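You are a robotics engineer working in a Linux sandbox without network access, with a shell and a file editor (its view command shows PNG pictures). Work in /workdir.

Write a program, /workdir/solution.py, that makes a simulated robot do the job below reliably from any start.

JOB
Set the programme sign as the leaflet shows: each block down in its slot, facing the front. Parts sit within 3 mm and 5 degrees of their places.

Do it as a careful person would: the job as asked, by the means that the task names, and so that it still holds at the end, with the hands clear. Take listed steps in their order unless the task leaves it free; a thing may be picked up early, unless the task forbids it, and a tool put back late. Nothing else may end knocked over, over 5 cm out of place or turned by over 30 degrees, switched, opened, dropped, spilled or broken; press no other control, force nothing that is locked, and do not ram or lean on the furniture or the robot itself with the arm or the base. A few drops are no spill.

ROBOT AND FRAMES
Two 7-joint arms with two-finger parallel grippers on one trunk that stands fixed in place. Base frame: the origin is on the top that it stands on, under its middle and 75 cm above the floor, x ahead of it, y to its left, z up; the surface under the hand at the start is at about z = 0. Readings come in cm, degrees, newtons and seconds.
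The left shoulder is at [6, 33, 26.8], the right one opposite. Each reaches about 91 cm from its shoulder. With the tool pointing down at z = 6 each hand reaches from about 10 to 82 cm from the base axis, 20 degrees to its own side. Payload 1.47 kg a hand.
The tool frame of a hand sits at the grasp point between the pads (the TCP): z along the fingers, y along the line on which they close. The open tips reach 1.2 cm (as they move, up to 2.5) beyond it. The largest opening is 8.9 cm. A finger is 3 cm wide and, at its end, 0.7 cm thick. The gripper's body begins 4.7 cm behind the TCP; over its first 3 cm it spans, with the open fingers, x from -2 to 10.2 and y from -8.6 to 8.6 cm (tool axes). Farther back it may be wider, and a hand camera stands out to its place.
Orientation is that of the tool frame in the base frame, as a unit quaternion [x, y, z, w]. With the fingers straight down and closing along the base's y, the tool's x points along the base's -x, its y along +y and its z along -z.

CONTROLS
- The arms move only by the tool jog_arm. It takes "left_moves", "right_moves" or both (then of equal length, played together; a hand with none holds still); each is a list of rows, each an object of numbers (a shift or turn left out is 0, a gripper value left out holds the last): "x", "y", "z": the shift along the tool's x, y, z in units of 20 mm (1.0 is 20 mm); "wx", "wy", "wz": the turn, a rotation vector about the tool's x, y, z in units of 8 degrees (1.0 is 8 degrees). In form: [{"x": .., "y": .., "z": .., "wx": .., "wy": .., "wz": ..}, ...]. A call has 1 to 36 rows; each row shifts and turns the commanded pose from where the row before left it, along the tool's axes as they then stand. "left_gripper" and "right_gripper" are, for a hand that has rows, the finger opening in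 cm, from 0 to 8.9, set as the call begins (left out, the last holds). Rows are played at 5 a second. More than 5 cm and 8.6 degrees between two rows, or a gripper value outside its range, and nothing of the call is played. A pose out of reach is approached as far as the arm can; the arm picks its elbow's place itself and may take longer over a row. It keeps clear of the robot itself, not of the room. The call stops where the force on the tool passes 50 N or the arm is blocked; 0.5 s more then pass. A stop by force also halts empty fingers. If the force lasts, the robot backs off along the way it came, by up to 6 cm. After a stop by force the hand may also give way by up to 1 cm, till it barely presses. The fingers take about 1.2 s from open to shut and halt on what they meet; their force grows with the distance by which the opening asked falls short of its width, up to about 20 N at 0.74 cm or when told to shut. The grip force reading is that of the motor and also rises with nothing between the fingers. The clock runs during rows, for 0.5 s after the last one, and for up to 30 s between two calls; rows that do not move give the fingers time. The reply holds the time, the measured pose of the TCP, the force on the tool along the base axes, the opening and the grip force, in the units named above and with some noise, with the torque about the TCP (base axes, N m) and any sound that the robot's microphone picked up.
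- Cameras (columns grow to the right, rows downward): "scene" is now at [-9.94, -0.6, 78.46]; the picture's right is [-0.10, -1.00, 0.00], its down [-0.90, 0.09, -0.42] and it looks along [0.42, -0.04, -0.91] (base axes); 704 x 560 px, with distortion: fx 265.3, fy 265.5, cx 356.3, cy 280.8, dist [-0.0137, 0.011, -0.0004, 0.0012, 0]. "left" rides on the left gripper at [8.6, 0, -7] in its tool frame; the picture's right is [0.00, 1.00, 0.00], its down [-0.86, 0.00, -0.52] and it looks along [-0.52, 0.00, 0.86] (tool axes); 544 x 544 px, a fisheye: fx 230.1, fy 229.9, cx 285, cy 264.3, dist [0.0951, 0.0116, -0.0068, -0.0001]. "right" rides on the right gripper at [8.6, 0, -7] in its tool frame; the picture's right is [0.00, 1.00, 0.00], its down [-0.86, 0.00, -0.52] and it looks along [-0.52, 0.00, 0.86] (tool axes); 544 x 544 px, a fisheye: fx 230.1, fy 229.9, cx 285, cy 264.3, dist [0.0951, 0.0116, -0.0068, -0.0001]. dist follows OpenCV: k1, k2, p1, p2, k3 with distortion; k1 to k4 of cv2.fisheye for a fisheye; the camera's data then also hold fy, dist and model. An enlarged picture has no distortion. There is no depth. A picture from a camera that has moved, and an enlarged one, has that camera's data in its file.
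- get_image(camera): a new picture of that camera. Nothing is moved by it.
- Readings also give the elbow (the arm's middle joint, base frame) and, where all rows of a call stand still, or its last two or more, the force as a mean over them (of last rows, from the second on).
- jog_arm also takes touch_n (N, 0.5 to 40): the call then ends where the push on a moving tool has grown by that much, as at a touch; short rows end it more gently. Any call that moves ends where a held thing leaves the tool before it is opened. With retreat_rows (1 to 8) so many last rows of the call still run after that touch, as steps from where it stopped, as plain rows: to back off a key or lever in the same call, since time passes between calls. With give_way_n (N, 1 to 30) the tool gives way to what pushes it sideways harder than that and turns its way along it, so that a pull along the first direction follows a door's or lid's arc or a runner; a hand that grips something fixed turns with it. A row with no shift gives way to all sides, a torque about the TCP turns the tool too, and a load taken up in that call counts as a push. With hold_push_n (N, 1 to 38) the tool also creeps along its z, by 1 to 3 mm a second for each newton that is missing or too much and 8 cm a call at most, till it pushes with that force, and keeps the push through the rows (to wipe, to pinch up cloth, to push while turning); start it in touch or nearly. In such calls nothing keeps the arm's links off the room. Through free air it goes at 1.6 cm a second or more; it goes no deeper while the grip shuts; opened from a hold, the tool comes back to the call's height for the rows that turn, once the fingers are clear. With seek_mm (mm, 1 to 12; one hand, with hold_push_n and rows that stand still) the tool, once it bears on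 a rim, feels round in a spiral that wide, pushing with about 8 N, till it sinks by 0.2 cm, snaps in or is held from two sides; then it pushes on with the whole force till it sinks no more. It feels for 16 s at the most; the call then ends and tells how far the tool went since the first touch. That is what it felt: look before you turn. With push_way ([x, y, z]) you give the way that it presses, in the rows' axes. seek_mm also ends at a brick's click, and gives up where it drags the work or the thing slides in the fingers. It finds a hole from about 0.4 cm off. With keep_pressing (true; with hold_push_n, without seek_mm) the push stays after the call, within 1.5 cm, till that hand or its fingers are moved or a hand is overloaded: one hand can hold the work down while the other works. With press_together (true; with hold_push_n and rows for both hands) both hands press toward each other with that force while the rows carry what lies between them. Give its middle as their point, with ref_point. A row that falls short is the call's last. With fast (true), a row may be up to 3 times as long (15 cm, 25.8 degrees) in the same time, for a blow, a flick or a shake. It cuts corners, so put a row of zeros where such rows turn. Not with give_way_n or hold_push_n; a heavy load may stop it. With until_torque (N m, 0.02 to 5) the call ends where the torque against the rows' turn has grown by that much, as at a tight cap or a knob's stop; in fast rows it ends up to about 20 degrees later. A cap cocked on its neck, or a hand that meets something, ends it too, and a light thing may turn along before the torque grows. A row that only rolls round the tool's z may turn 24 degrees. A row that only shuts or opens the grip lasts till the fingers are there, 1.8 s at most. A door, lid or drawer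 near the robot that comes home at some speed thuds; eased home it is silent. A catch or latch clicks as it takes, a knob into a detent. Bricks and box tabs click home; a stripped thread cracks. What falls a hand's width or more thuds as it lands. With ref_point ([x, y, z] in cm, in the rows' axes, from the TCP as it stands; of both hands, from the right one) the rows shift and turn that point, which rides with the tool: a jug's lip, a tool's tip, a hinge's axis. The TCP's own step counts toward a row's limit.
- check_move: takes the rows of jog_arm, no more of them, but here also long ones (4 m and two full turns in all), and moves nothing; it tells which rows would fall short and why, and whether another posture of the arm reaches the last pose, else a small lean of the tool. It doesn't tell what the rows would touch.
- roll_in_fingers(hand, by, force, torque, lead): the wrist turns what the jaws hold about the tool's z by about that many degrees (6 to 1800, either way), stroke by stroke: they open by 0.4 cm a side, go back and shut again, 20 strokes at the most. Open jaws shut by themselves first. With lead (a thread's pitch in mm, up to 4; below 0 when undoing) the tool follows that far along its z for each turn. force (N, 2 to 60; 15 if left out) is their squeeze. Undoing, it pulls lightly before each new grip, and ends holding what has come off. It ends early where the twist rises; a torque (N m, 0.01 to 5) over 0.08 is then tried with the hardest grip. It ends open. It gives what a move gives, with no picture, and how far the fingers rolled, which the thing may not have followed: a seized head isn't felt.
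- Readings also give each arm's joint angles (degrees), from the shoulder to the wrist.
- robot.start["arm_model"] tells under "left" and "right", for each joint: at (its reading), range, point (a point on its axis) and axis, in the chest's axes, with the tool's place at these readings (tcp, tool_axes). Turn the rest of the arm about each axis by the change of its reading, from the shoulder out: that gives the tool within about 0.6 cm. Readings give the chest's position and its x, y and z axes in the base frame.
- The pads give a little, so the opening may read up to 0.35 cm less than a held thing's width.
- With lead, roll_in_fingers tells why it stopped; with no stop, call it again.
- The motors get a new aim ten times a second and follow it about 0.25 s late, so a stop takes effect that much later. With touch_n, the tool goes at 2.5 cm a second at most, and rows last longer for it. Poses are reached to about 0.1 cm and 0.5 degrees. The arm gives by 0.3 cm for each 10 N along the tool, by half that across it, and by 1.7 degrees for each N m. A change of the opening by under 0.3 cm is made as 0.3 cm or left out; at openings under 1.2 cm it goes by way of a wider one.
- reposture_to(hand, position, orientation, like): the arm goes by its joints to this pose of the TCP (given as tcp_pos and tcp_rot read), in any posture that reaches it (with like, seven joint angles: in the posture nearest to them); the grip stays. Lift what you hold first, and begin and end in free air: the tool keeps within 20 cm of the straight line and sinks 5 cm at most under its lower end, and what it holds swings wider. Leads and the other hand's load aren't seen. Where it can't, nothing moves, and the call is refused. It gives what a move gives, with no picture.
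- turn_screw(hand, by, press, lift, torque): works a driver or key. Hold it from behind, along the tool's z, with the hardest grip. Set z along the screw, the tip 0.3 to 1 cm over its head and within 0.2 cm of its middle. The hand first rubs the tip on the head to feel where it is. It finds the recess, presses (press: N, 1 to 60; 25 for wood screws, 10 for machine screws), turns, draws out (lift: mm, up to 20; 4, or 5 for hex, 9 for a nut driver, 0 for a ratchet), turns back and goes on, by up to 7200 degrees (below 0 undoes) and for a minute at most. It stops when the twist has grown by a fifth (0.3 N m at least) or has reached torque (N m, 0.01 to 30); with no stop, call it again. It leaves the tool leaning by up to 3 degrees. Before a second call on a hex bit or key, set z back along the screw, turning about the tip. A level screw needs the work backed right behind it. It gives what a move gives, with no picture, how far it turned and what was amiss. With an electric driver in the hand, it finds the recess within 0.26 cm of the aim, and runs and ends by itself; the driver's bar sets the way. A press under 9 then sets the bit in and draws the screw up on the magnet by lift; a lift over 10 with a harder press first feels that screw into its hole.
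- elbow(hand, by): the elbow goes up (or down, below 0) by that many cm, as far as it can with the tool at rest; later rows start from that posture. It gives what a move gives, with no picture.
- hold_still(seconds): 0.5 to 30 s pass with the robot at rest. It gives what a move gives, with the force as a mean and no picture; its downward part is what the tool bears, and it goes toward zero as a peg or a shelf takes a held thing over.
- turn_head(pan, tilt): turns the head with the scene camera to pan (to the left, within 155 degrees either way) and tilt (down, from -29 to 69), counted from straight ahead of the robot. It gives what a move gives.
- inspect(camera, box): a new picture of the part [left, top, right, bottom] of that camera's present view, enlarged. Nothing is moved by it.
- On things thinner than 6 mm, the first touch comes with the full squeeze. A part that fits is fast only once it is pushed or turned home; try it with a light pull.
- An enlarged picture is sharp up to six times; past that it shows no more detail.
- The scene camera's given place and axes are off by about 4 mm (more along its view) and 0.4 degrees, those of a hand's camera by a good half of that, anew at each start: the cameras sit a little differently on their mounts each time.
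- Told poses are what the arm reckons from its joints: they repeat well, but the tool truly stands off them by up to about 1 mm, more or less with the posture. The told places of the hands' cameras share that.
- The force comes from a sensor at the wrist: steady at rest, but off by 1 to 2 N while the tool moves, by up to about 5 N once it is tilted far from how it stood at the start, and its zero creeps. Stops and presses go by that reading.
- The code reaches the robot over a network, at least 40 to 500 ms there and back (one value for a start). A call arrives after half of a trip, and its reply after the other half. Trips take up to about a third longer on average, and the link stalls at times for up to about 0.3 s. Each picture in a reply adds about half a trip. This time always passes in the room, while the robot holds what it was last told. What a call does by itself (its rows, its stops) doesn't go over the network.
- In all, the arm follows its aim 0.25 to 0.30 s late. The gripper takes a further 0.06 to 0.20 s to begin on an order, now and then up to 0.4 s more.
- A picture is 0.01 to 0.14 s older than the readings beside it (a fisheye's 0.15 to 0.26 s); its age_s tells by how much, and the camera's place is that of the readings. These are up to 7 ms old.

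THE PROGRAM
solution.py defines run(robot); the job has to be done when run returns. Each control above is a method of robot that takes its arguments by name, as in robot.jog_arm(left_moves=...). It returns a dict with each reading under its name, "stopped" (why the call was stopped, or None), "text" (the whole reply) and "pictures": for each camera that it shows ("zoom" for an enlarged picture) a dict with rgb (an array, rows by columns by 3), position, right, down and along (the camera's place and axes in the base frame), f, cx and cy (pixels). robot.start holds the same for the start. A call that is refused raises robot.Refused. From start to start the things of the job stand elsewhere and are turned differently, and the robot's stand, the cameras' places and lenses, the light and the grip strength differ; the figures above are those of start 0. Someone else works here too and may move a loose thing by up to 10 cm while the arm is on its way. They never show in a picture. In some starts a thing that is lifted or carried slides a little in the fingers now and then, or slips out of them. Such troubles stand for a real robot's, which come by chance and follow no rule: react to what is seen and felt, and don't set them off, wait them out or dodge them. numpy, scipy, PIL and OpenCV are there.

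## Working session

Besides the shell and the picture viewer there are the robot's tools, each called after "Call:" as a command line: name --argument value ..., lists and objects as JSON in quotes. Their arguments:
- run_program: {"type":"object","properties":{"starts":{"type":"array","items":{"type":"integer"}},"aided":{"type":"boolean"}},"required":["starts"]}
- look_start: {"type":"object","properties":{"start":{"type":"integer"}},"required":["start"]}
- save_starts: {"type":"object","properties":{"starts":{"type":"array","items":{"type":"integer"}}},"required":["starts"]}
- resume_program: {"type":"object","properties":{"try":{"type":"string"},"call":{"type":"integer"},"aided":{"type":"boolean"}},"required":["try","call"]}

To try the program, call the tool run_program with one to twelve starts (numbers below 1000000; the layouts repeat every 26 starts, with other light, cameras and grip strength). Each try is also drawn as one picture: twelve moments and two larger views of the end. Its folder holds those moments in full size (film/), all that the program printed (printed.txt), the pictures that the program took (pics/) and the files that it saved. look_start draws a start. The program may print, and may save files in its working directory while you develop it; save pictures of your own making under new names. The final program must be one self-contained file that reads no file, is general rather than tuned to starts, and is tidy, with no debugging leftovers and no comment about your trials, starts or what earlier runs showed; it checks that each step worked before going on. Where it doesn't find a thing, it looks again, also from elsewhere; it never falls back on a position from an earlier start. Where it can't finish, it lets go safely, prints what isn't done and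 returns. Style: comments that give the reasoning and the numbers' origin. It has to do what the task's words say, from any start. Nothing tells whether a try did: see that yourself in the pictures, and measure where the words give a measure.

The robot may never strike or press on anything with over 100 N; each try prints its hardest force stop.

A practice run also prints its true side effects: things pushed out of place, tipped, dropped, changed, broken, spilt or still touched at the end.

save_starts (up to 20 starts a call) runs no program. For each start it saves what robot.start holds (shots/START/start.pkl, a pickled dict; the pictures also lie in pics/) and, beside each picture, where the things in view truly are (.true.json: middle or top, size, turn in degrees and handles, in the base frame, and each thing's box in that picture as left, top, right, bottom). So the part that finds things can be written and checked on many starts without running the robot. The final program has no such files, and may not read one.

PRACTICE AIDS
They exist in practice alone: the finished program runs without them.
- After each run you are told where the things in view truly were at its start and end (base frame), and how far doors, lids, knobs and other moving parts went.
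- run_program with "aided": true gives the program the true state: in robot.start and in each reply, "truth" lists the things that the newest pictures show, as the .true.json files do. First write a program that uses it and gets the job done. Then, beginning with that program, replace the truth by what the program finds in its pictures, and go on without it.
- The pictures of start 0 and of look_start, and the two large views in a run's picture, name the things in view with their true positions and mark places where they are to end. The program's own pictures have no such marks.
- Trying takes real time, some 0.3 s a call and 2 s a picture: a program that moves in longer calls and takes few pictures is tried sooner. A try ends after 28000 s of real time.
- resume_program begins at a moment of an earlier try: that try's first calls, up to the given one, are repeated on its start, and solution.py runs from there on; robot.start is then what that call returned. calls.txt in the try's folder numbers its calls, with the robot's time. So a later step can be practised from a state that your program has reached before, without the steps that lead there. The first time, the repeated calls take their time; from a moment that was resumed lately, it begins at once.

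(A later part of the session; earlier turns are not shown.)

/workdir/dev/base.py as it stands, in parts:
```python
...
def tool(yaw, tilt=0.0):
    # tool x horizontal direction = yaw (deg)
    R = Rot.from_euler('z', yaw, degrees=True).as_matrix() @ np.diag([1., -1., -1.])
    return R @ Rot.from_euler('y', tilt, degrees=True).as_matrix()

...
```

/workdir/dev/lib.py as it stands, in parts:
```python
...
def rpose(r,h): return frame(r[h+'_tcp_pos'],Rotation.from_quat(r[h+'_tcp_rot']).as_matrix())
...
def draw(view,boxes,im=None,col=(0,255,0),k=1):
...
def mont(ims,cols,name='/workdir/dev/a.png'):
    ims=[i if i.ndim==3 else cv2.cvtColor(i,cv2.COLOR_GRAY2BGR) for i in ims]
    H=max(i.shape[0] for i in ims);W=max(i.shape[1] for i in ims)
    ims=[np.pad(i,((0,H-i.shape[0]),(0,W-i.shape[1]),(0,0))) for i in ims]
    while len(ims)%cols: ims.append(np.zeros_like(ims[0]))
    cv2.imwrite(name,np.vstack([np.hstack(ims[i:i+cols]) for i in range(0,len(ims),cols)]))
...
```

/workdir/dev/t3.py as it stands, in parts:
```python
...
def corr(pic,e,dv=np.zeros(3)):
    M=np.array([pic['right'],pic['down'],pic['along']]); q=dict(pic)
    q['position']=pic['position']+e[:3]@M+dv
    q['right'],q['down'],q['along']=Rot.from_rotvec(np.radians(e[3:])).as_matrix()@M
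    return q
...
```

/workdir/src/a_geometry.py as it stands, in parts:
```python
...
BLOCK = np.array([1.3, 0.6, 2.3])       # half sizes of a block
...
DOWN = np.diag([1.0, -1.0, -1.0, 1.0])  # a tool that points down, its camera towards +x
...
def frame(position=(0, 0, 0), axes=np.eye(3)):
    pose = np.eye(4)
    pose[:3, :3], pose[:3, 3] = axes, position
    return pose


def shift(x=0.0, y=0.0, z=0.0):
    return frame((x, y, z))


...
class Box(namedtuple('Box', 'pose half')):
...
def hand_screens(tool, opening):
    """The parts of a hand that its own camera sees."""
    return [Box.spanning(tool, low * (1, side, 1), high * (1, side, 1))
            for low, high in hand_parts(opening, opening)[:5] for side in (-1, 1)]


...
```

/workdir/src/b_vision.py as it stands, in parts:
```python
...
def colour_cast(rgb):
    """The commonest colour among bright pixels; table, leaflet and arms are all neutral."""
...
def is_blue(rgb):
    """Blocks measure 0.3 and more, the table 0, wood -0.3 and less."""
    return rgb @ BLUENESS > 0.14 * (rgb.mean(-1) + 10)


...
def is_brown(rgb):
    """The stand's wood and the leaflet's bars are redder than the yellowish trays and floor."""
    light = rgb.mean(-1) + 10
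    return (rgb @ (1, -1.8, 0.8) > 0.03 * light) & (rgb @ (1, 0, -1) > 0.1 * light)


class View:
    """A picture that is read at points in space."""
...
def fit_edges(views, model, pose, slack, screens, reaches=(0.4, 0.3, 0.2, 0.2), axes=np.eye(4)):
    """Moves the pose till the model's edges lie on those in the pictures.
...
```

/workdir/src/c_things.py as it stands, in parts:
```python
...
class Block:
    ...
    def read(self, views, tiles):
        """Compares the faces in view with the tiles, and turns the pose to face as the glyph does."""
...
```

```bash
            if not any(self.fill(slot) for slot in sorted(set(self.tiles) - self.filled)):
                return


def way_is_clear(tool, cloud, narrow, wide, margin=0.1):
    """Whether the hand has room at the pose and on its way down to it."""
    return all(hand_is_clear(raised(tool, by), cloud, narrow, wide, margin) for by in (0, 2, 4.5, 9))


def run(robot):
    job = Job(robot)
    for _ in range(12):
        try:
            job.survey()
            if job.filled == set(job.tiles):
                return
            job.work()
        except Surprise as surprise:
            print('Looking again:', surprise)
E
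sed -i 's/^import itertools/import copy\nimport itertools/' src/a_geometry.py
sed -i 's/        self.examined = False   # a hand camera has been round it/&\n        self.restage = False/' src/c_things.py
cat > dev/shim.py <<'E'

# ======================================================== development shim
import pickle as _pk, time as _tm, traceback as _tb
np.set_printoptions(precision=2, suppress=True, linewidth=200)
_NAMES = {(0, c): ch for c, ch in enumerate('TEA  11:00') if ch != ' '}
_NAMES.update({(1, c): ch for c, ch in enumerate('TALKS 9:30') if ch != ' '})
_out = open('out.txt', 'w', buffering=1)
def _say(*a): print(*a, file=_out)
def _nm(b): return ''.join(sorted({_NAMES.get(s, '#') for s in b.slots})) or ('?' if b.marked else '_')
def _ps(T): return '%s %s' % (T[:3, 3], Rotation.from_matrix(T[:3, :3]).as_euler('ZYX', degrees=True).round(1))
def _bs(b): return '%s@%s%s q%.2f' % (_nm(b), _ps(b.pose), 'P' if b.pocketed else 'F', b.quality)
class _Robot:
    def __init__(s, r): s.r = r; s.start = r.start; s.Refused = r.Refused; s.n = 0; s.log = [('start', {}, r.start)]; s.truth = r.start.get('truth'); s.t = 0
    def __getattr__(s, k):
        def f(**kw):
            s.n += 1
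            try: r = getattr(s.r, k)(**kw)
            except s.r.Refused as e:
                _say('   #%d REFUSED' % s.n, k, e); s.log.append((k, kw, str(e))); raise
            s.log.append((k, kw, r)); s.t = r.get('t', s.t)
            if r.get('truth'): s.truth = r['truth']
            opts = {a: b for a, b in kw.items() if 'moves' not in a}
            if k == 'check_move' and 'every row' not in r['text']: _say('   #%d chk' % s.n, r['text'][:220])
            if k == 'jog_arm' and (r['stopped'] or 'seek_mm' in kw):
                h = 'left' if 'left_moves' in kw else 'right'
                _say('   #%d jog' % s.n, opts, r['stopped'], r[h + '_tcp_pos'], r[h + '_wrist_force'], r[h + '_grip_width'], {a: b for a, b in r.items() if a not in s.start and 'allow' not in a and 'mean' not in a})
            elif k == 'jog_arm':
                ex = {a: b for a, b in r.items() if a not in s.start and 'allow' not in a and 'mean' not in a}
                if ex: _say('   #%d extra' % s.n, ex)
            return r
        return f
def _wrap(cls, name, before=None, after=None):
    f = getattr(cls, name)
    def g(s, *a, **k):
        if before: _say('#%d t%.0f' % (s.robot.n, s.robot.t), name, before(s, *a, **k))
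        r = f(s, *a, **k)
        if after: _say('#%d t%.0f' % (s.robot.n, s.robot.t), name, '->', after(s, r, *a, **k))
        return r
    setattr(cls, name, g)
def _truth(s, p):
    T = [t for t in (s.robot.truth or []) if 'block' in t['name']]
    if not T: return ''
    t = min(T, key=lambda t: norm(np.array(t['centre']) - p))
    return '| true %s %s yaw %s tilt %s' % (t['name'], t['centre'], t['yaw'], t['tilt']) if norm(np.array(t['centre']) - p) < 3 else ''
_wrap(Job, 'survey', after=lambda s, r: '%s filled %d spots %d: ' % (_ps(s.stand), len(s.filled), len(s.spots)) + ' '.join(_nm(b) if b.pocketed and b.quality > .7 else _bs(b) for b in s.blocks))
_wrap(Job, 'calibrate', after=lambda s, r, arm: '%s %s stand %s' % (arm.name, _ps(arm.correction), _ps(s.stand)))
_wrap(Job, 'examine', before=lambda s, b: _bs(b), after=lambda s, r, b: _bs(b) + (' ' if b in s.blocks else ' REMOVED ') + _truth(s, b.pose[:3, 3]))
_wrap(Job, 'view_from', after=lambda s, r, p, az, b=None: '%s az %.0f %s' % (p, az, r and (r.name, _ps(r.tool))))
_wrap(Job, 'plan', after=lambda s, r, b, sl: '%s %s %s' % (sl, _bs(b), r and (r[0].name, 'w%.1f' % r[2], _ps(r[1] @ DOWN), 'SLOT' if r[3] is None else _ps(r[3]))))
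_wrap(Job, 'pick', after=lambda s, r, arm, b, g, w: '%s w%.2f %s' % (_bs(b), arm.opening, _truth(s, b.pose[:3, 3])))
_wrap(Job, 'find_held', after=lambda s, r, arm, h: 'd %s %s q%.2f' % (s.debug_held[0][:3, 3] - h[:3, 3], turn_of(s.debug_held[0] @ inv(h)), s.debug_held[1]) + ' ' + _truth(s, (arm.tool @ h)[:3, 3]) + ' exp ' + _ps(arm.tool @ h))
_wrap(Job, 'check_seated', after=lambda s, r, arm, sl: '%s q%.2f' % (_ps(s.debug_seated[0]), s.debug_seated[1]))
_wrap(Job, 'set_down', after=lambda s, r, arm, b, h, g: _bs(b))
_wrap(Arm, 'feel', after=lambda s, r, t: 'err %s' % (inv(t) @ s.tool)[:3, 3])
_fs = fit_stand
def fit_stand(*a, **k):
    r = _fs(*a, **k); _say('   stand', _ps(r[0]), 'q%.2f' % r[1]); return r
_S = Surprise.__init__
def _si(s, *a): _say('!!! SURPRISE', *a); _S(s, *a)
Surprise.__init__ = _si
_run = run
def run(robot):
    r = _Robot(robot); t0 = _tm.time()
    try: _run(r)
    except Exception: _say(_tb.format_exc()); print(_tb.format_exc()[-600:])
    finally:
        _say('calls', r.n, 'real %.0f' % (_tm.time() - t0), 'truth', [(t['name'], t['centre'], t['yaw'], t['tilt']) for t in r.truth or []][:1])
        _pk.dump(r.log, open('log.pkl', 'wb'))
E
cat > dev/mk.sh <<'E'
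cd /workdir; if [ "$1" = final ]; then cat src/[a-y]_*.py > solution.py; else cat src/[a-y]_*.py dev/shim.py > solution.py; fi; python3 -m py_compile solution.py && wc -l solution.py
E
sh dev/mk.sh; cd dev; python3 u6.py | cut -c1-90 | head -8
```

```text
1298 solution.py
3 left [-0.05  0.13] -0.1 q1.00 z-0.07 | [0.07 0.03] -0.6 q1.00 z-0.13
3 right [-0.05  0.07]  1.1 q1.00 z-0.23 | [0.02 0.04] -0.9 q0.95 z-0.26
7 left [-0.02  0.04] -0.2 q1.00 z-0.22 | [ 0.04 -0.01] -0.5 q1.00 z-0.23
7 right [-0.05 -0.01]  0.8 q0.95 z-0.26 | [0.06 0.07] -0.0 q1.00 z-0.22
15 left [0.02 0.05]  0.2 q1.00 z-0.08 | [-0.05  0.04]  1.1 q1.00 z-0.20
15 right [0.   0.05] -0.0 q1.00 z-0.13 | [-0.02 -0.02] -0.4 q1.00 z-0.10
16 left [0.04 0.12] -0.7 q1.00 z-0.17 | [-0.04 -0.03] -0.9 q1.00 z-0.15
16 right [0.01 0.08]  0.3 q1.00 z-0.13 | [-0.16  0.01] -0.6 q1.00 z-0.35
```

Call:
run_program --starts '[1]' --aided true

```text
start 1: the program ran to its end; ended at 1639 s after 1060 calls; force stops 0; side effects: none; picture: runs/013_start1/film.png
truly, at the start (base frame, cm): stepped sign stand middle [23.5, 0.6, 3.4], turned -99.0 degrees; letter t block middle [20.9, 25.1, 3.2], turned -90.0 degrees; letter a block middle [20.2, -30.2, 3.2], turned -88.0 degrees; letter l block middle [28.3, 39.6, 3.2], turned -90.0 degrees; letter k block middle [20.9, 36.7, 3.2], turned -90.0 degrees; letter s block middle [35.9, 31.0, 3.2], turned -90.0 degrees; number nine block middle [28.0, -38.7, 3.2], turned -88.0 degrees; colon block middle [20.4, -36.0, 3.2], turned -88.0 degrees; number three block middle [27.4, -21.3, 3.2], turned -88.0 degrees; number zero block middle [35.2, -29.7, 3.2], turned -88.0 degrees; letter t block middle [35.9, 25.2, 3.2], turned -90.0 degrees; letter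 e block middle [28.4, 33.8, 3.2], turned -90.0 degrees; letter a block middle [20.0, -24.4, 3.2], turned -88.0 degrees; number one block middle [35.0, -23.9, 3.2], turned -88.0 degrees; number one block middle [35.4, -35.5, 3.2], turned -88.0 degrees; colon block middle [28.4, 22.2, 3.2], turned -90.0 degrees
truly, at the end (base frame, cm): stepped sign stand middle [23.4, 0.7, 3.4], turned -99.0 degrees; letter t block middle [22.9, 14.7, 3.9], turned -100.0 degrees; letter a block middle [28.3, 10.7, 7.9], turned -99.0 degrees; letter l block middle [27.8, 7.7, 7.9], turned -99.0 degrees; letter k block middle [20.8, 36.7, 3.2], turned -90.0 degrees; letter s block middle [35.9, 31.0, 3.2], turned -90.0 degrees; number nine block middle [28.1, -38.7, 3.2], turned -88.0 degrees; colon block middle [19.5, -6.4, 3.9], turned -99.0 degrees; number three block middle [27.5, -21.3, 3.2], turned -88.0 degrees; number zero block middle [18.5, -12.4, 3.9], turned -99.0 degrees; letter t block middle [28.8, 13.7, 7.9], turned -100.0 degrees; letter e block middle [22.4, 11.6, 3.9], turned -100.0 degrees; letter a block middle [21.9, 8.7, 3.9], turned -100.0 degrees; number one block middle [20.5, -0.4, 3.9], turned -99.0 degrees; number one block middle [19.9, -3.4, 3.9], turned -100.0 degrees; colon block middle [28.4, 22.2, 3.2], turned -90.0 degrees
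Looking again: the block did not come down as it was held
Looking again: the fingers met something above the block
Looking again: the fingers met something above the block
Looking again: the fingers met something above the block
Looking again: the fingers met something above the block
Looking again: the fingers met something above the block
Looking again: the fingers met something above the block
Looking again: the fingers met something above the block
Looking again: the fingers met something above the block
Looking again: the fingers met something above the block
Looking again: the fingers met something above the block
Looking again: the fingers met something above the block
```

```bash
cd /workdir; grep -v 'chk' runs/013_start1/out.txt | cut -c1-230 | head -75; tail -1 runs/013_start1/out.txt; grep -c chk runs/013_start1/out.txt
```

```text
   stand [23.64  0.31  0.47] [-99.4  -0.2  -0.2] q1.00
   stand [23.45  0.81  0.52] [-99.7  -0.    0.3] q0.97
   stand [23.64  0.62  0.59] [-99.6  -0.    0.4] q0.93
   stand [23.73  0.78  0.54] [-99.7   0.1   0.2] q0.97
   stand [23.56  0.95  0.58] [-99.6   0.1  -0.1] q0.95
#30 t40 calibrate -> left [-0.13 -0.3   0.48] [-0.  -0.  -0.1] stand [23.57  0.79  0.  ] [-99.7   0.    0. ]
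   stand [23.52  0.35  0.23] [-99.5  -0.1  -0.3] q0.97
   stand [23.88  0.73  0.27] [-99.5  -0.3  -0.1] q0.94
   stand [23.45  1.04  0.28] [-99.6  -0.1   0.2] q1.00
   stand [23.11  0.67  0.3 ] [-99.5   0.2  -0.1] q0.97
#56 t73 calibrate -> right [0.19 0.16 0.41] [-0.1 -0.2 -0. ] stand [23.49  0.7   0.  ] [-99.5   0.    0. ]
   stand [23.64  0.32  0.47] [-99.4  -0.2  -0.2] q1.00
#62 t78 survey -> [23.49  0.7   0.  ] [-99.5   0.    0. ] filled 0 spots 24: : K T ? S T 0 ? L E 1 : 0 A A 9 0 1 ? 3
#62 t78 survey -> [23.49  0.7   0.  ] [-99.5   0.    0. ] filled 0 spots 24: : K T ? S T 0 ? L E 1 : 0 A A 9 0 1 ? 3
#66 t86 plan -> (0, 0) T@[20.82 25.1   3.2 ] [-89.4  -0.1   0.1]P q0.85 ('left', 'w1.2', '[0.  0.  2.2] [180.   -0.1   0. ]', 'SLOT')
#70 t92 feel -> err [-0.06  0.04 -0.  ]
#72 t96 pick -> T@[21.04 25.24  3.2 ] [-89.  -0.  -0.]P q0.85 w1.20 | true letter t block [20.8, 25.1, 3.2] yaw -89.0 tilt 0
   stand [23.5   0.66 -0.02] [-99.8  -0.    0.3] q0.98
#76 t100 find_held -> d [-0.28  0.03  0.1 ] [ 0.2   1.22 -0.05] q0.82 | true letter t block [24.5, 4.9, 10.4] yaw -99.0 tilt 0 exp [24.51  5.03 10.36] [-99.3  -0.3  -0.1]
#79 t105 feel -> err [ 0.03  0.05 -0.07]
   #81 jog {'touch_n': 4.0} stopped in row 3 (left hand): the force on the tool changed by as much as was asked; the commanded pose now lies on the row's line, as far along as the tool got [23.11, 14.66, 7.09] [-0.1, 0.8, 1.2] 1.2
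#81 t108 feel -> err [ 0.    0.02 -1.21]
   #82 jog {'hold_push_n': 8, 'seek_mm': 4, 'push_way': [-0.0, -0.0, 0.9999999999999999]} stopped in row 3 (left hand): it sank and bears again, or is held from two sides; the commanded pose is now the measured one [23.0, 14.75, 6
#86 t116 check_seated -> [ 0.09 -0.05 -0.15] [ 0.2 -0.2  0.1] q1.00
#91 t121 plan -> (0, 1) E@[28.3 33.8  3.2] [-90.2  -0.   -0. ]P q0.96 ('left', 'w1.2', '[ 0.  -0.   2.2] [180.  -0.   0.]', 'SLOT')
#95 t127 feel -> err [-0.06 -0.03 -0.04]
#97 t131 pick -> E@[28.37 34.01  3.2 ] [-90.   0.  -0.]P q0.96 w1.20 | true letter e block [28.4, 33.8, 3.2] yaw -90.0 tilt 0
   stand [23.58  0.84 -0.05] [-99.7   0.2   0.3] q0.98
#101 t135 find_held -> d [-0.25  0.05  0.18] [ 0.33  1.39 -0.11] q0.79 | true letter e block [24.4, 4.7, 10.4] yaw -100.0 tilt 1 exp [24.47  4.99 10.38] [-100.1   -0.3    0. ]
#104 t140 feel -> err [ 0.08 -0.03 -0.13]
   #106 jog {'touch_n': 4.0} stopped in row 3 (left hand): the force on the tool changed by as much as was asked; the commanded pose now lies on the row's line, as far along as the tool got [22.64, 11.81, 7.12] [-0.2, 0.7, 1.0] 1.
#106 t143 feel -> err [-0.03  0.01 -1.2 ]
   #107 jog {'hold_push_n': 8, 'seek_mm': 4, 'push_way': [-0.007165906131030854, -0.0008142165816107088, 0.9999739930821596]} stopped in row 3 (left hand): it sank and bears again, or is held from two sides; the commanded pose is 
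#111 t151 check_seated -> [-0.02 -0.16  0.03] [ 0.5  0.5 -1.8] q1.00
#117 t158 plan -> (0, 2) A@[ 19.98 -24.36   3.2 ] [-88.6   0.1  -0. ]P q1.00 ('right', 'w1.2', '[-0.   0.   2.2] [180.    0.1   0. ]', 'SLOT')
#121 t165 feel -> err [ 0.06  0.18 -0.04]
   #122 extra {'right hand out of reach, approached as far as the arm can': 'row 1 (row 1: joint 2, 4 at its end (1 is at the shoulder); short by 0.4 cm and 0.0 degrees)'}
#123 t168 pick -> A@[ 20.12 -24.39   3.2 ] [-87.9   0.1   0. ]P q1.00 w1.20 | true letter a block [20.2, -24.4, 3.3] yaw -88.0 tilt 1
   stand [23.54  0.68  0.03] [-99.6  -0.    0.1] q0.88
#127 t172 find_held -> d [-0.16  0.07  0.13] [ 0.26  1.28 -0.1 ] q0.82 | true letter a block [24.6, 5.2, 10.2] yaw -100.0 tilt 1 exp [24.59  5.23 10.18] [-99.7  -0.3  -0.2]
#130 t177 feel -> err [ 0.01 -0.03 -0.03]
   #132 jog {'touch_n': 4.0} stopped in row 4 (right hand): the force on the tool changed by as much as was asked; the commanded pose now lies on the row's line, as far along as the tool got [22.08, 8.78, 7.08] [0.2, -0.7, 1.1] 1.
#132 t180 feel -> err [ 0.06 -0.01 -1.11]
   #133 jog {'hold_push_n': 8, 'seek_mm': 4, 'push_way': [-0.0012926644295167713, 0.0015267847673704283, 0.9999979989714712]} stopped in row 3 (right hand): it sank and bears again, or is held from two sides; the commanded pose is
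#137 t187 check_seated -> [ 0.03 -0.01 -0.07] [-0.3 -0.2  0. ] q1.00
#142 t193 plan -> (0, 5) 1@[ 34.95 -23.84   3.2 ] [-88.7  -0.   -0. ]P q1.00 ('right', 'w1.2', '[ 0.  -0.   2.2] [180.  -0.   0.]', 'SLOT')
#146 t199 feel -> err [ 0.06  0.   -0.01]
#148 t202 pick -> 1@[ 35.22 -23.85   3.2 ] [-88.2  -0.   -0.1]P q1.00 w1.20 | true number one block [35.2, -23.9, 3.2] yaw -88.0 tilt 0
   stand [24.56  6.72 -0.02] [-99.5  -0.1   0.1] q0.92
   stand [23.55  0.71  0.  ] [-99.5  -0.1   0.1] q0.96
   stand [23.54  0.69 -0.01] [-99.5  -0.1   0. ] q0.98
#158 t214 find_held -> d [-0.05  0.08  0.2 ] [ 0.25  1.5  -0.12] q0.96 | true number one block [23.5, -0.7, 10.3] yaw -99.0 tilt 0 exp [23.45 -0.76 10.32] [-99.3  -0.2   0.1]
#161 t219 feel -> err [ 0.03 -0.07 -0.03]
   #163 jog {'touch_n': 4.0} stopped in row 3 (right hand): the force on the tool changed by as much as was asked; the commanded pose now lies on the row's line, as far along as the tool got [20.55, -0.33, 7.13] [-0.1, -1.3, 0.6] 
#163 t221 feel -> err [-0.04 -0.01 -1.22]
   #164 jog {'hold_push_n': 8, 'seek_mm': 4, 'push_way': [-0.0, -0.0, 1.0000000000000002]} stopped in row 3 (right hand): it sank and bears again, or is held from two sides; the commanded pose is now the measured one [20.5, -0.43,
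#168 t229 check_seated -> [ 0.09  0.01 -0.12] [ 0.4 -0.6 -0.4] q1.00
#173 t233 plan -> (0, 6) 1@[ 35.38 -35.46   3.2 ] [-88.3   0.1   0. ]P q1.00 ('right', 'w1.2', '[-0.   0.   2.2] [180.    0.1   0. ]', 'SLOT')
#177 t239 feel -> err [-0.02  0.03  0.05]
#179 t242 pick -> 1@[ 35.58 -35.42   3.2 ] [-88.9   0.1   0.1]P q1.00 w1.20 | true number one block [35.6, -35.5, 3.2] yaw -89.0 tilt 1
   stand [24.05  3.66 -0.01] [-99.5  -0.2   0.1] q0.93
   stand [23.53  0.7   0.  ] [-99.5  -0.1   0.1] q0.94
   stand [24.06  3.71 -0.02] [-99.5  -0.2   0.1] q0.93
   stand [24.54  6.72 -0.01] [-99.5  -0.    0.1] q0.82
   #194 jog {'touch_n': 4.0} stopped in row 7 (right hand): the force on the tool changed by as much as was asked; the commanded pose now lies on the row's line, as far along as the tool got [14.06, 3.01, 4.54] [-0.3, -0.7, 0.9] 1
#194 t267 feel -> err [-0.03  0.01 -0.99]
#196 t270 set_down -> 1@[14.   3.   2.3] [0. 0. 0.]F q1.00
#202 t278 plan -> (0, 6) 1@[14.   3.   2.3] [0. 0. 0.]F q1.00 ('left', 'w1.2', '[0.  0.  2.2] [180.   0.   0.]', 'SLOT')
#206 t284 feel -> err [ 0.04  0.03 -0.04]
#208 t288 pick -> 1@[14.32  3.11  2.3 ] [ 0.   0.1 -0. ]F q1.00 w1.20 | true number one block [14.2, 3.1, 2.3] yaw 0.0 tilt 1
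   stand [23.85  2.24  0.02] [-99.7   0.1   0.3] q0.75
   stand [23.8   2.06  0.02] [-99.7   0.1   0.2] q0.72
#216 t302 find_held -> d [-0.04  0.02  0.18] [ 0.28  1.22 -0.11] q0.93 | true number one block [23.3, -2.3, 10.3] yaw -99.0 tilt 0 exp [23.29 -2.36 10.3 ] [-99.7   0.2   0.1]
   #219 jog {'touch_n': 4.0} stopped in row 6 (left hand): the force on the tool changed by as much as was asked; the commanded pose now lies on the row's line, as far along as the tool got [20.32, -2.0, 10.63] [0.3, 0.4, 0.9] 1.2
#219 t306 feel -> err [-0.05  0.04 -2.97]
calls 1060 real 778 truth [('stepped sign stand', [23.4, 0.7, 3.4], -99.0, 0)]
228
```

```bash
cd /workdir; grep -v 'chk' runs/013_start1/out.txt | grep -A7 "plan -> (1, 3)" | cut -c1-250 | head -18; grep chk runs/013_start1/out.txt | cut -c1-200 | sed -n '1,6p;20,24p'; cat > dev/rp.py <<'E'
from lib import *
import re
def load(run):
    log=pickle.load(open(f'/workdir/runs/{run}/log.pkl','rb')); txt=open(f'/workdir/runs/{run}/out.txt').read()
    return log,txt
class Fake:
    def __init__(s,log): s.start=log[0][2]
def view_at(log,n,corr={}):
    k,kw,r=log[n]; cam=kw['camera']; st=log[0][2]
    pic=r['pictures']['zoom' if k=='inspect' else cam]
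    r0=next(x[2] for x in log[n::-1] if isinstance(x[2],dict) and 'left_tcp_pos' in x[2])
    v=View(pic,colour_cast(st['pictures'][cam]['rgb']),corr.get(cam,np.eye(4)),hand_screens(rpose(r0,cam),r0[cam+'_grip_width']) if cam!='scene' else ())
    v.tool=rpose(r0,cam) if cam!='scene' else None; v.cam=cam
    return v
def corrs(txt):
    c={}
    for h,a,b in re.findall(r'calibrate -> (\w+) \[(.*?)\] \[(.*?)\]',txt):
        c[h]=frame(np.array(a.split(),float),Rotation.from_euler('ZYX',np.array(b.split(),float),degrees=True).as_matrix())
    return c
def pics(log,a=0,b=None): return [n for n in range(a,b or len(log)) if log[n][0] in('get_image','inspect')]
E
cat > dev/u8.py <<'E'
from rp import *
log,txt=load('013_start1'); C=corrs(txt); ims=[]
for n in [int(x) for x in re.findall(r'#(\d+) t\d+ find_held',txt)][:5]:
    v=view_at(log,n,C); v.screens=[]; held=shift(z=2.2)@DOWN
    p,q=fit_edges([v],block_edges,v.tool@held,(0.5,0.1,0.5,0.3,8,0.3),lambda p:(),axes=v.tool)
    v.rgb*=2; ims.append(draw(v,[Box(p,BLOCK)])[:,150:400])
top=np.hstack(ims); ims=[]
for n in pics(log,148,156)[:1]+pics(log,179,190)[:1]+pics(log,208,214)[:1]:
    v=view_at(log,n,C); im=draw(v,[]); m=is_brown(v.rgb); im2=im.copy(); im2[m]=(0,0,255); im2[is_blue(v.rgb)]=(255,0,0)
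    ims+= [im[:420,130:430],im2[:420,130:430]]
mont([top,np.hstack(ims)],1)
for k,kw,r in log:
    if 'seek_mm' in kw: print(r['text'][-330:]); break
for n,(k,kw,r) in enumerate(log):
    if 'seek_mm' in kw:
        h='left' if 'left_moves' in kw else 'right'; a=rpose(log[n-1][2],h); print(n,h,(inv(a)@rpose(r,h))[:3,3],r[h+'_wrist_force'])
E
cd dev; python3 u8.py
```

```text
#616 t1009 plan -> (1, 3) K@[20.93 36.96  3.2 ] [-90.1  -0.   -0. ]P q0.96 ('left', 'w1.2', '[0.25 0.   2.5 ] [180.  15.   0.]', 'SLOT')
   #620 extra {'left hand out of reach, approached as far as the arm can': "row 2 (row 2: the arm would meet the robot's body; short by 0.5 cm and 0.0 degrees)"}
#620 t1014 feel -> err [-0.73  0.06 -2.96]
!!! SURPRISE the fingers met something above the block
   stand [23.51  0.9  -0.02] [-99.6  -0.1   0.1] q1.00
#626 t1019 survey -> [23.48  0.89  0.  ] [-99.6   0.    0. ] filled 11 spots 24: : K S ? 0 ? 9 3 ?
#660 t1071 plan -> (1, 3) K@[20.94 36.99  3.2 ] [-89.9  -0.   -0. ]P q0.96 ('left', 'w1.2', '[0.25 0.   2.5 ] [180.  15.   0.]', 'SLOT')
   #664 extra {'left hand out of reach, approached as far as the arm can': "row 2 (row 2: the arm would meet the robot's body; short by 0.5 cm and 0.0 degrees)"}
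#664 t1076 feel -> err [-0.69 -0.04 -2.91]
!!! SURPRISE the fingers met something above the block
   stand [23.5   0.88 -0.02] [-99.7  -0.1   0.1] q1.00
#670 t1081 survey -> [23.48  0.89  0.  ] [-99.6   0.    0. ] filled 11 spots 24: : K S ? 0 ? 9 ? 3
#704 t1133 plan -> (1, 3) K@[20.93 37.03  3.2 ] [-89.8  -0.   -0. ]P q0.96 ('left', 'w1.2', '[0.25 0.   2.5 ] [180.  15.   0.]', 'SLOT')
   #708 extra {'left hand out of reach, approached as far as the arm can': "row 1 (row 1: the arm would meet the robot's body; short by 0.3 cm and 0.0 degrees)"}
#708 t1138 feel -> err [-0.78 -0.01 -2.94]
!!! SURPRISE the fingers met something above the block
   stand [23.49  0.89 -0.02] [-99.6  -0.1   0. ] q1.00
#714 t1144 survey -> [23.48  0.89  0.  ] [-99.6   0.    0. ] filled 11 spots 25: : K S 0 ? ? 9 ? 3
   #25 chk left hand would fall short: row 1 (row 1: the arm would meet the robot's body; short by 0.5 cm and 9.0 degrees; another posture of the arm reaches the last pose)
   #452 chk right hand would fall short: row 12, 13, 14 (row 12: joint 1 at its end (1 is at the shoulder); short by 4.9 cm and 1.0 degrees; another posture of the arm reaches the last pose)
   #456 chk right hand would fall short: row 11, 12, 13, 14 (row 11: joint 1, 7 at its end (1 is at the shoulder); short by 1.8 cm and 0.0 degrees; another posture of the arm reaches the last pose)
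   #457 chk right hand would fall short: row 1 (row 1: the arm would meet the robot's body; short by 5.1 cm and 44.0 degrees; no clear posture reaches the last pose from here; it does with the tool tu
   #556 chk left hand would fall short: row 1 (row 1: the arm would meet the robot's body; short by 2.5 cm and 28.0 degrees; another posture of the arm reaches the last pose)
   #582 chk left hand would fall short: row 1 (row 1: joint 2, 4 at its end (1 is at the shoulder); short by 4.3 cm and 1.0 degrees; another posture of the arm reaches the last pose)
   #604 chk left hand would fall short: row 1 (row 1: joint 2, 4 at its end (1 is at the shoulder); short by 1.7 cm and 14.0 degrees; another posture of the arm reaches the last pose)
   #606 chk left hand would fall short: row 2 (row 2: joint 2, 4 at its end (1 is at the shoulder); short by 2.8 cm and 0.0 degrees; another posture of the arm reaches the last pose)
   #607 chk left hand would fall short: row 1 (row 1: joint 2, 7 at its end (1 is at the shoulder); short by 3.3 cm and 29.0 degrees; another posture of the arm reaches the last pose)
   #609 chk left hand would fall short: row 2 (row 2: joint 2, 4 at its end (1 is at the shoulder); short by 1.9 cm and 0.0 degrees; another posture of the arm reaches the last pose)
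   #610 chk left hand would fall short: row 1 (row 1: joint 2, 4 at its end (1 is at the shoulder); short by 0.8 cm and 6.0 degrees; another posture of the arm reaches the last pose)
 [350.0, -70.0]
the left tool went since the first touch: [-0.14, 0.08, -1.02]
chest position: [0.01, 0.0, 26.81]
chest axes: [[1.0, 0.0, 0.0], [0.0, 1.0, 0.0], [0.0, 0.0, 1.0]]
head pan, tilt: [3.3, 64.0]
stopped in row 3 (left hand): it sank and bears again, or is held from two sides; the commanded pose is now the measured one
82 left [ 0.07 -0.12  1.05] [1.0, 0.4, 0.6]
107 left [ 0.06 -0.11  1.  ] [0.2, 0.2, 0.7]
133 right [-0.07 -0.04  0.98] [-0.1, -0.9, 1.1]
164 right [-0.11 -0.03  1.01] [-0.5, -0.9, 1.2]
221 left [-0.04  0.04  0.01] [0.6, 1.3, 7.4]
230 left [-0.18  0.07  0.02] [0.2, -1.3, 7.7]
293 left [-0.05  0.03  0.06] [0.1, 1.4, 9.0]
302 left [-0.02  0.1   0.03] [0.0, -0.3, 8.3]
311 left [-0.04  0.12  0.02] [-0.3, -0.3, 8.2]
342 left [-0.01 -0.16  0.94] [1.8, -1.6, 0.1]
392 right [-0.06 -0.07  0.94] [-0.4, 0.2, 1.7]
442 left [ 0.06 -0.29  0.94] [0.3, 0.0, 1.3]
476 right [ 0.81 -0.    0.85] [0.5, -1.4, 2.2]
501 left [ 0.13 -0.01 -0.01] [0.1, -1.3, 1.0]
511 left [ 0.18 -0.04  0.94] [0.6, -0.6, 1.2]
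521 left [ 0.18  0.01 -0.03] [0.4, -1.4, 1.2]
531 left [-0.04 -0.12 -0.03] [1.6, 0.6, 1.4]
577 left [-0.09 -0.14  1.02] [0.9, 0.1, 1.9]
```

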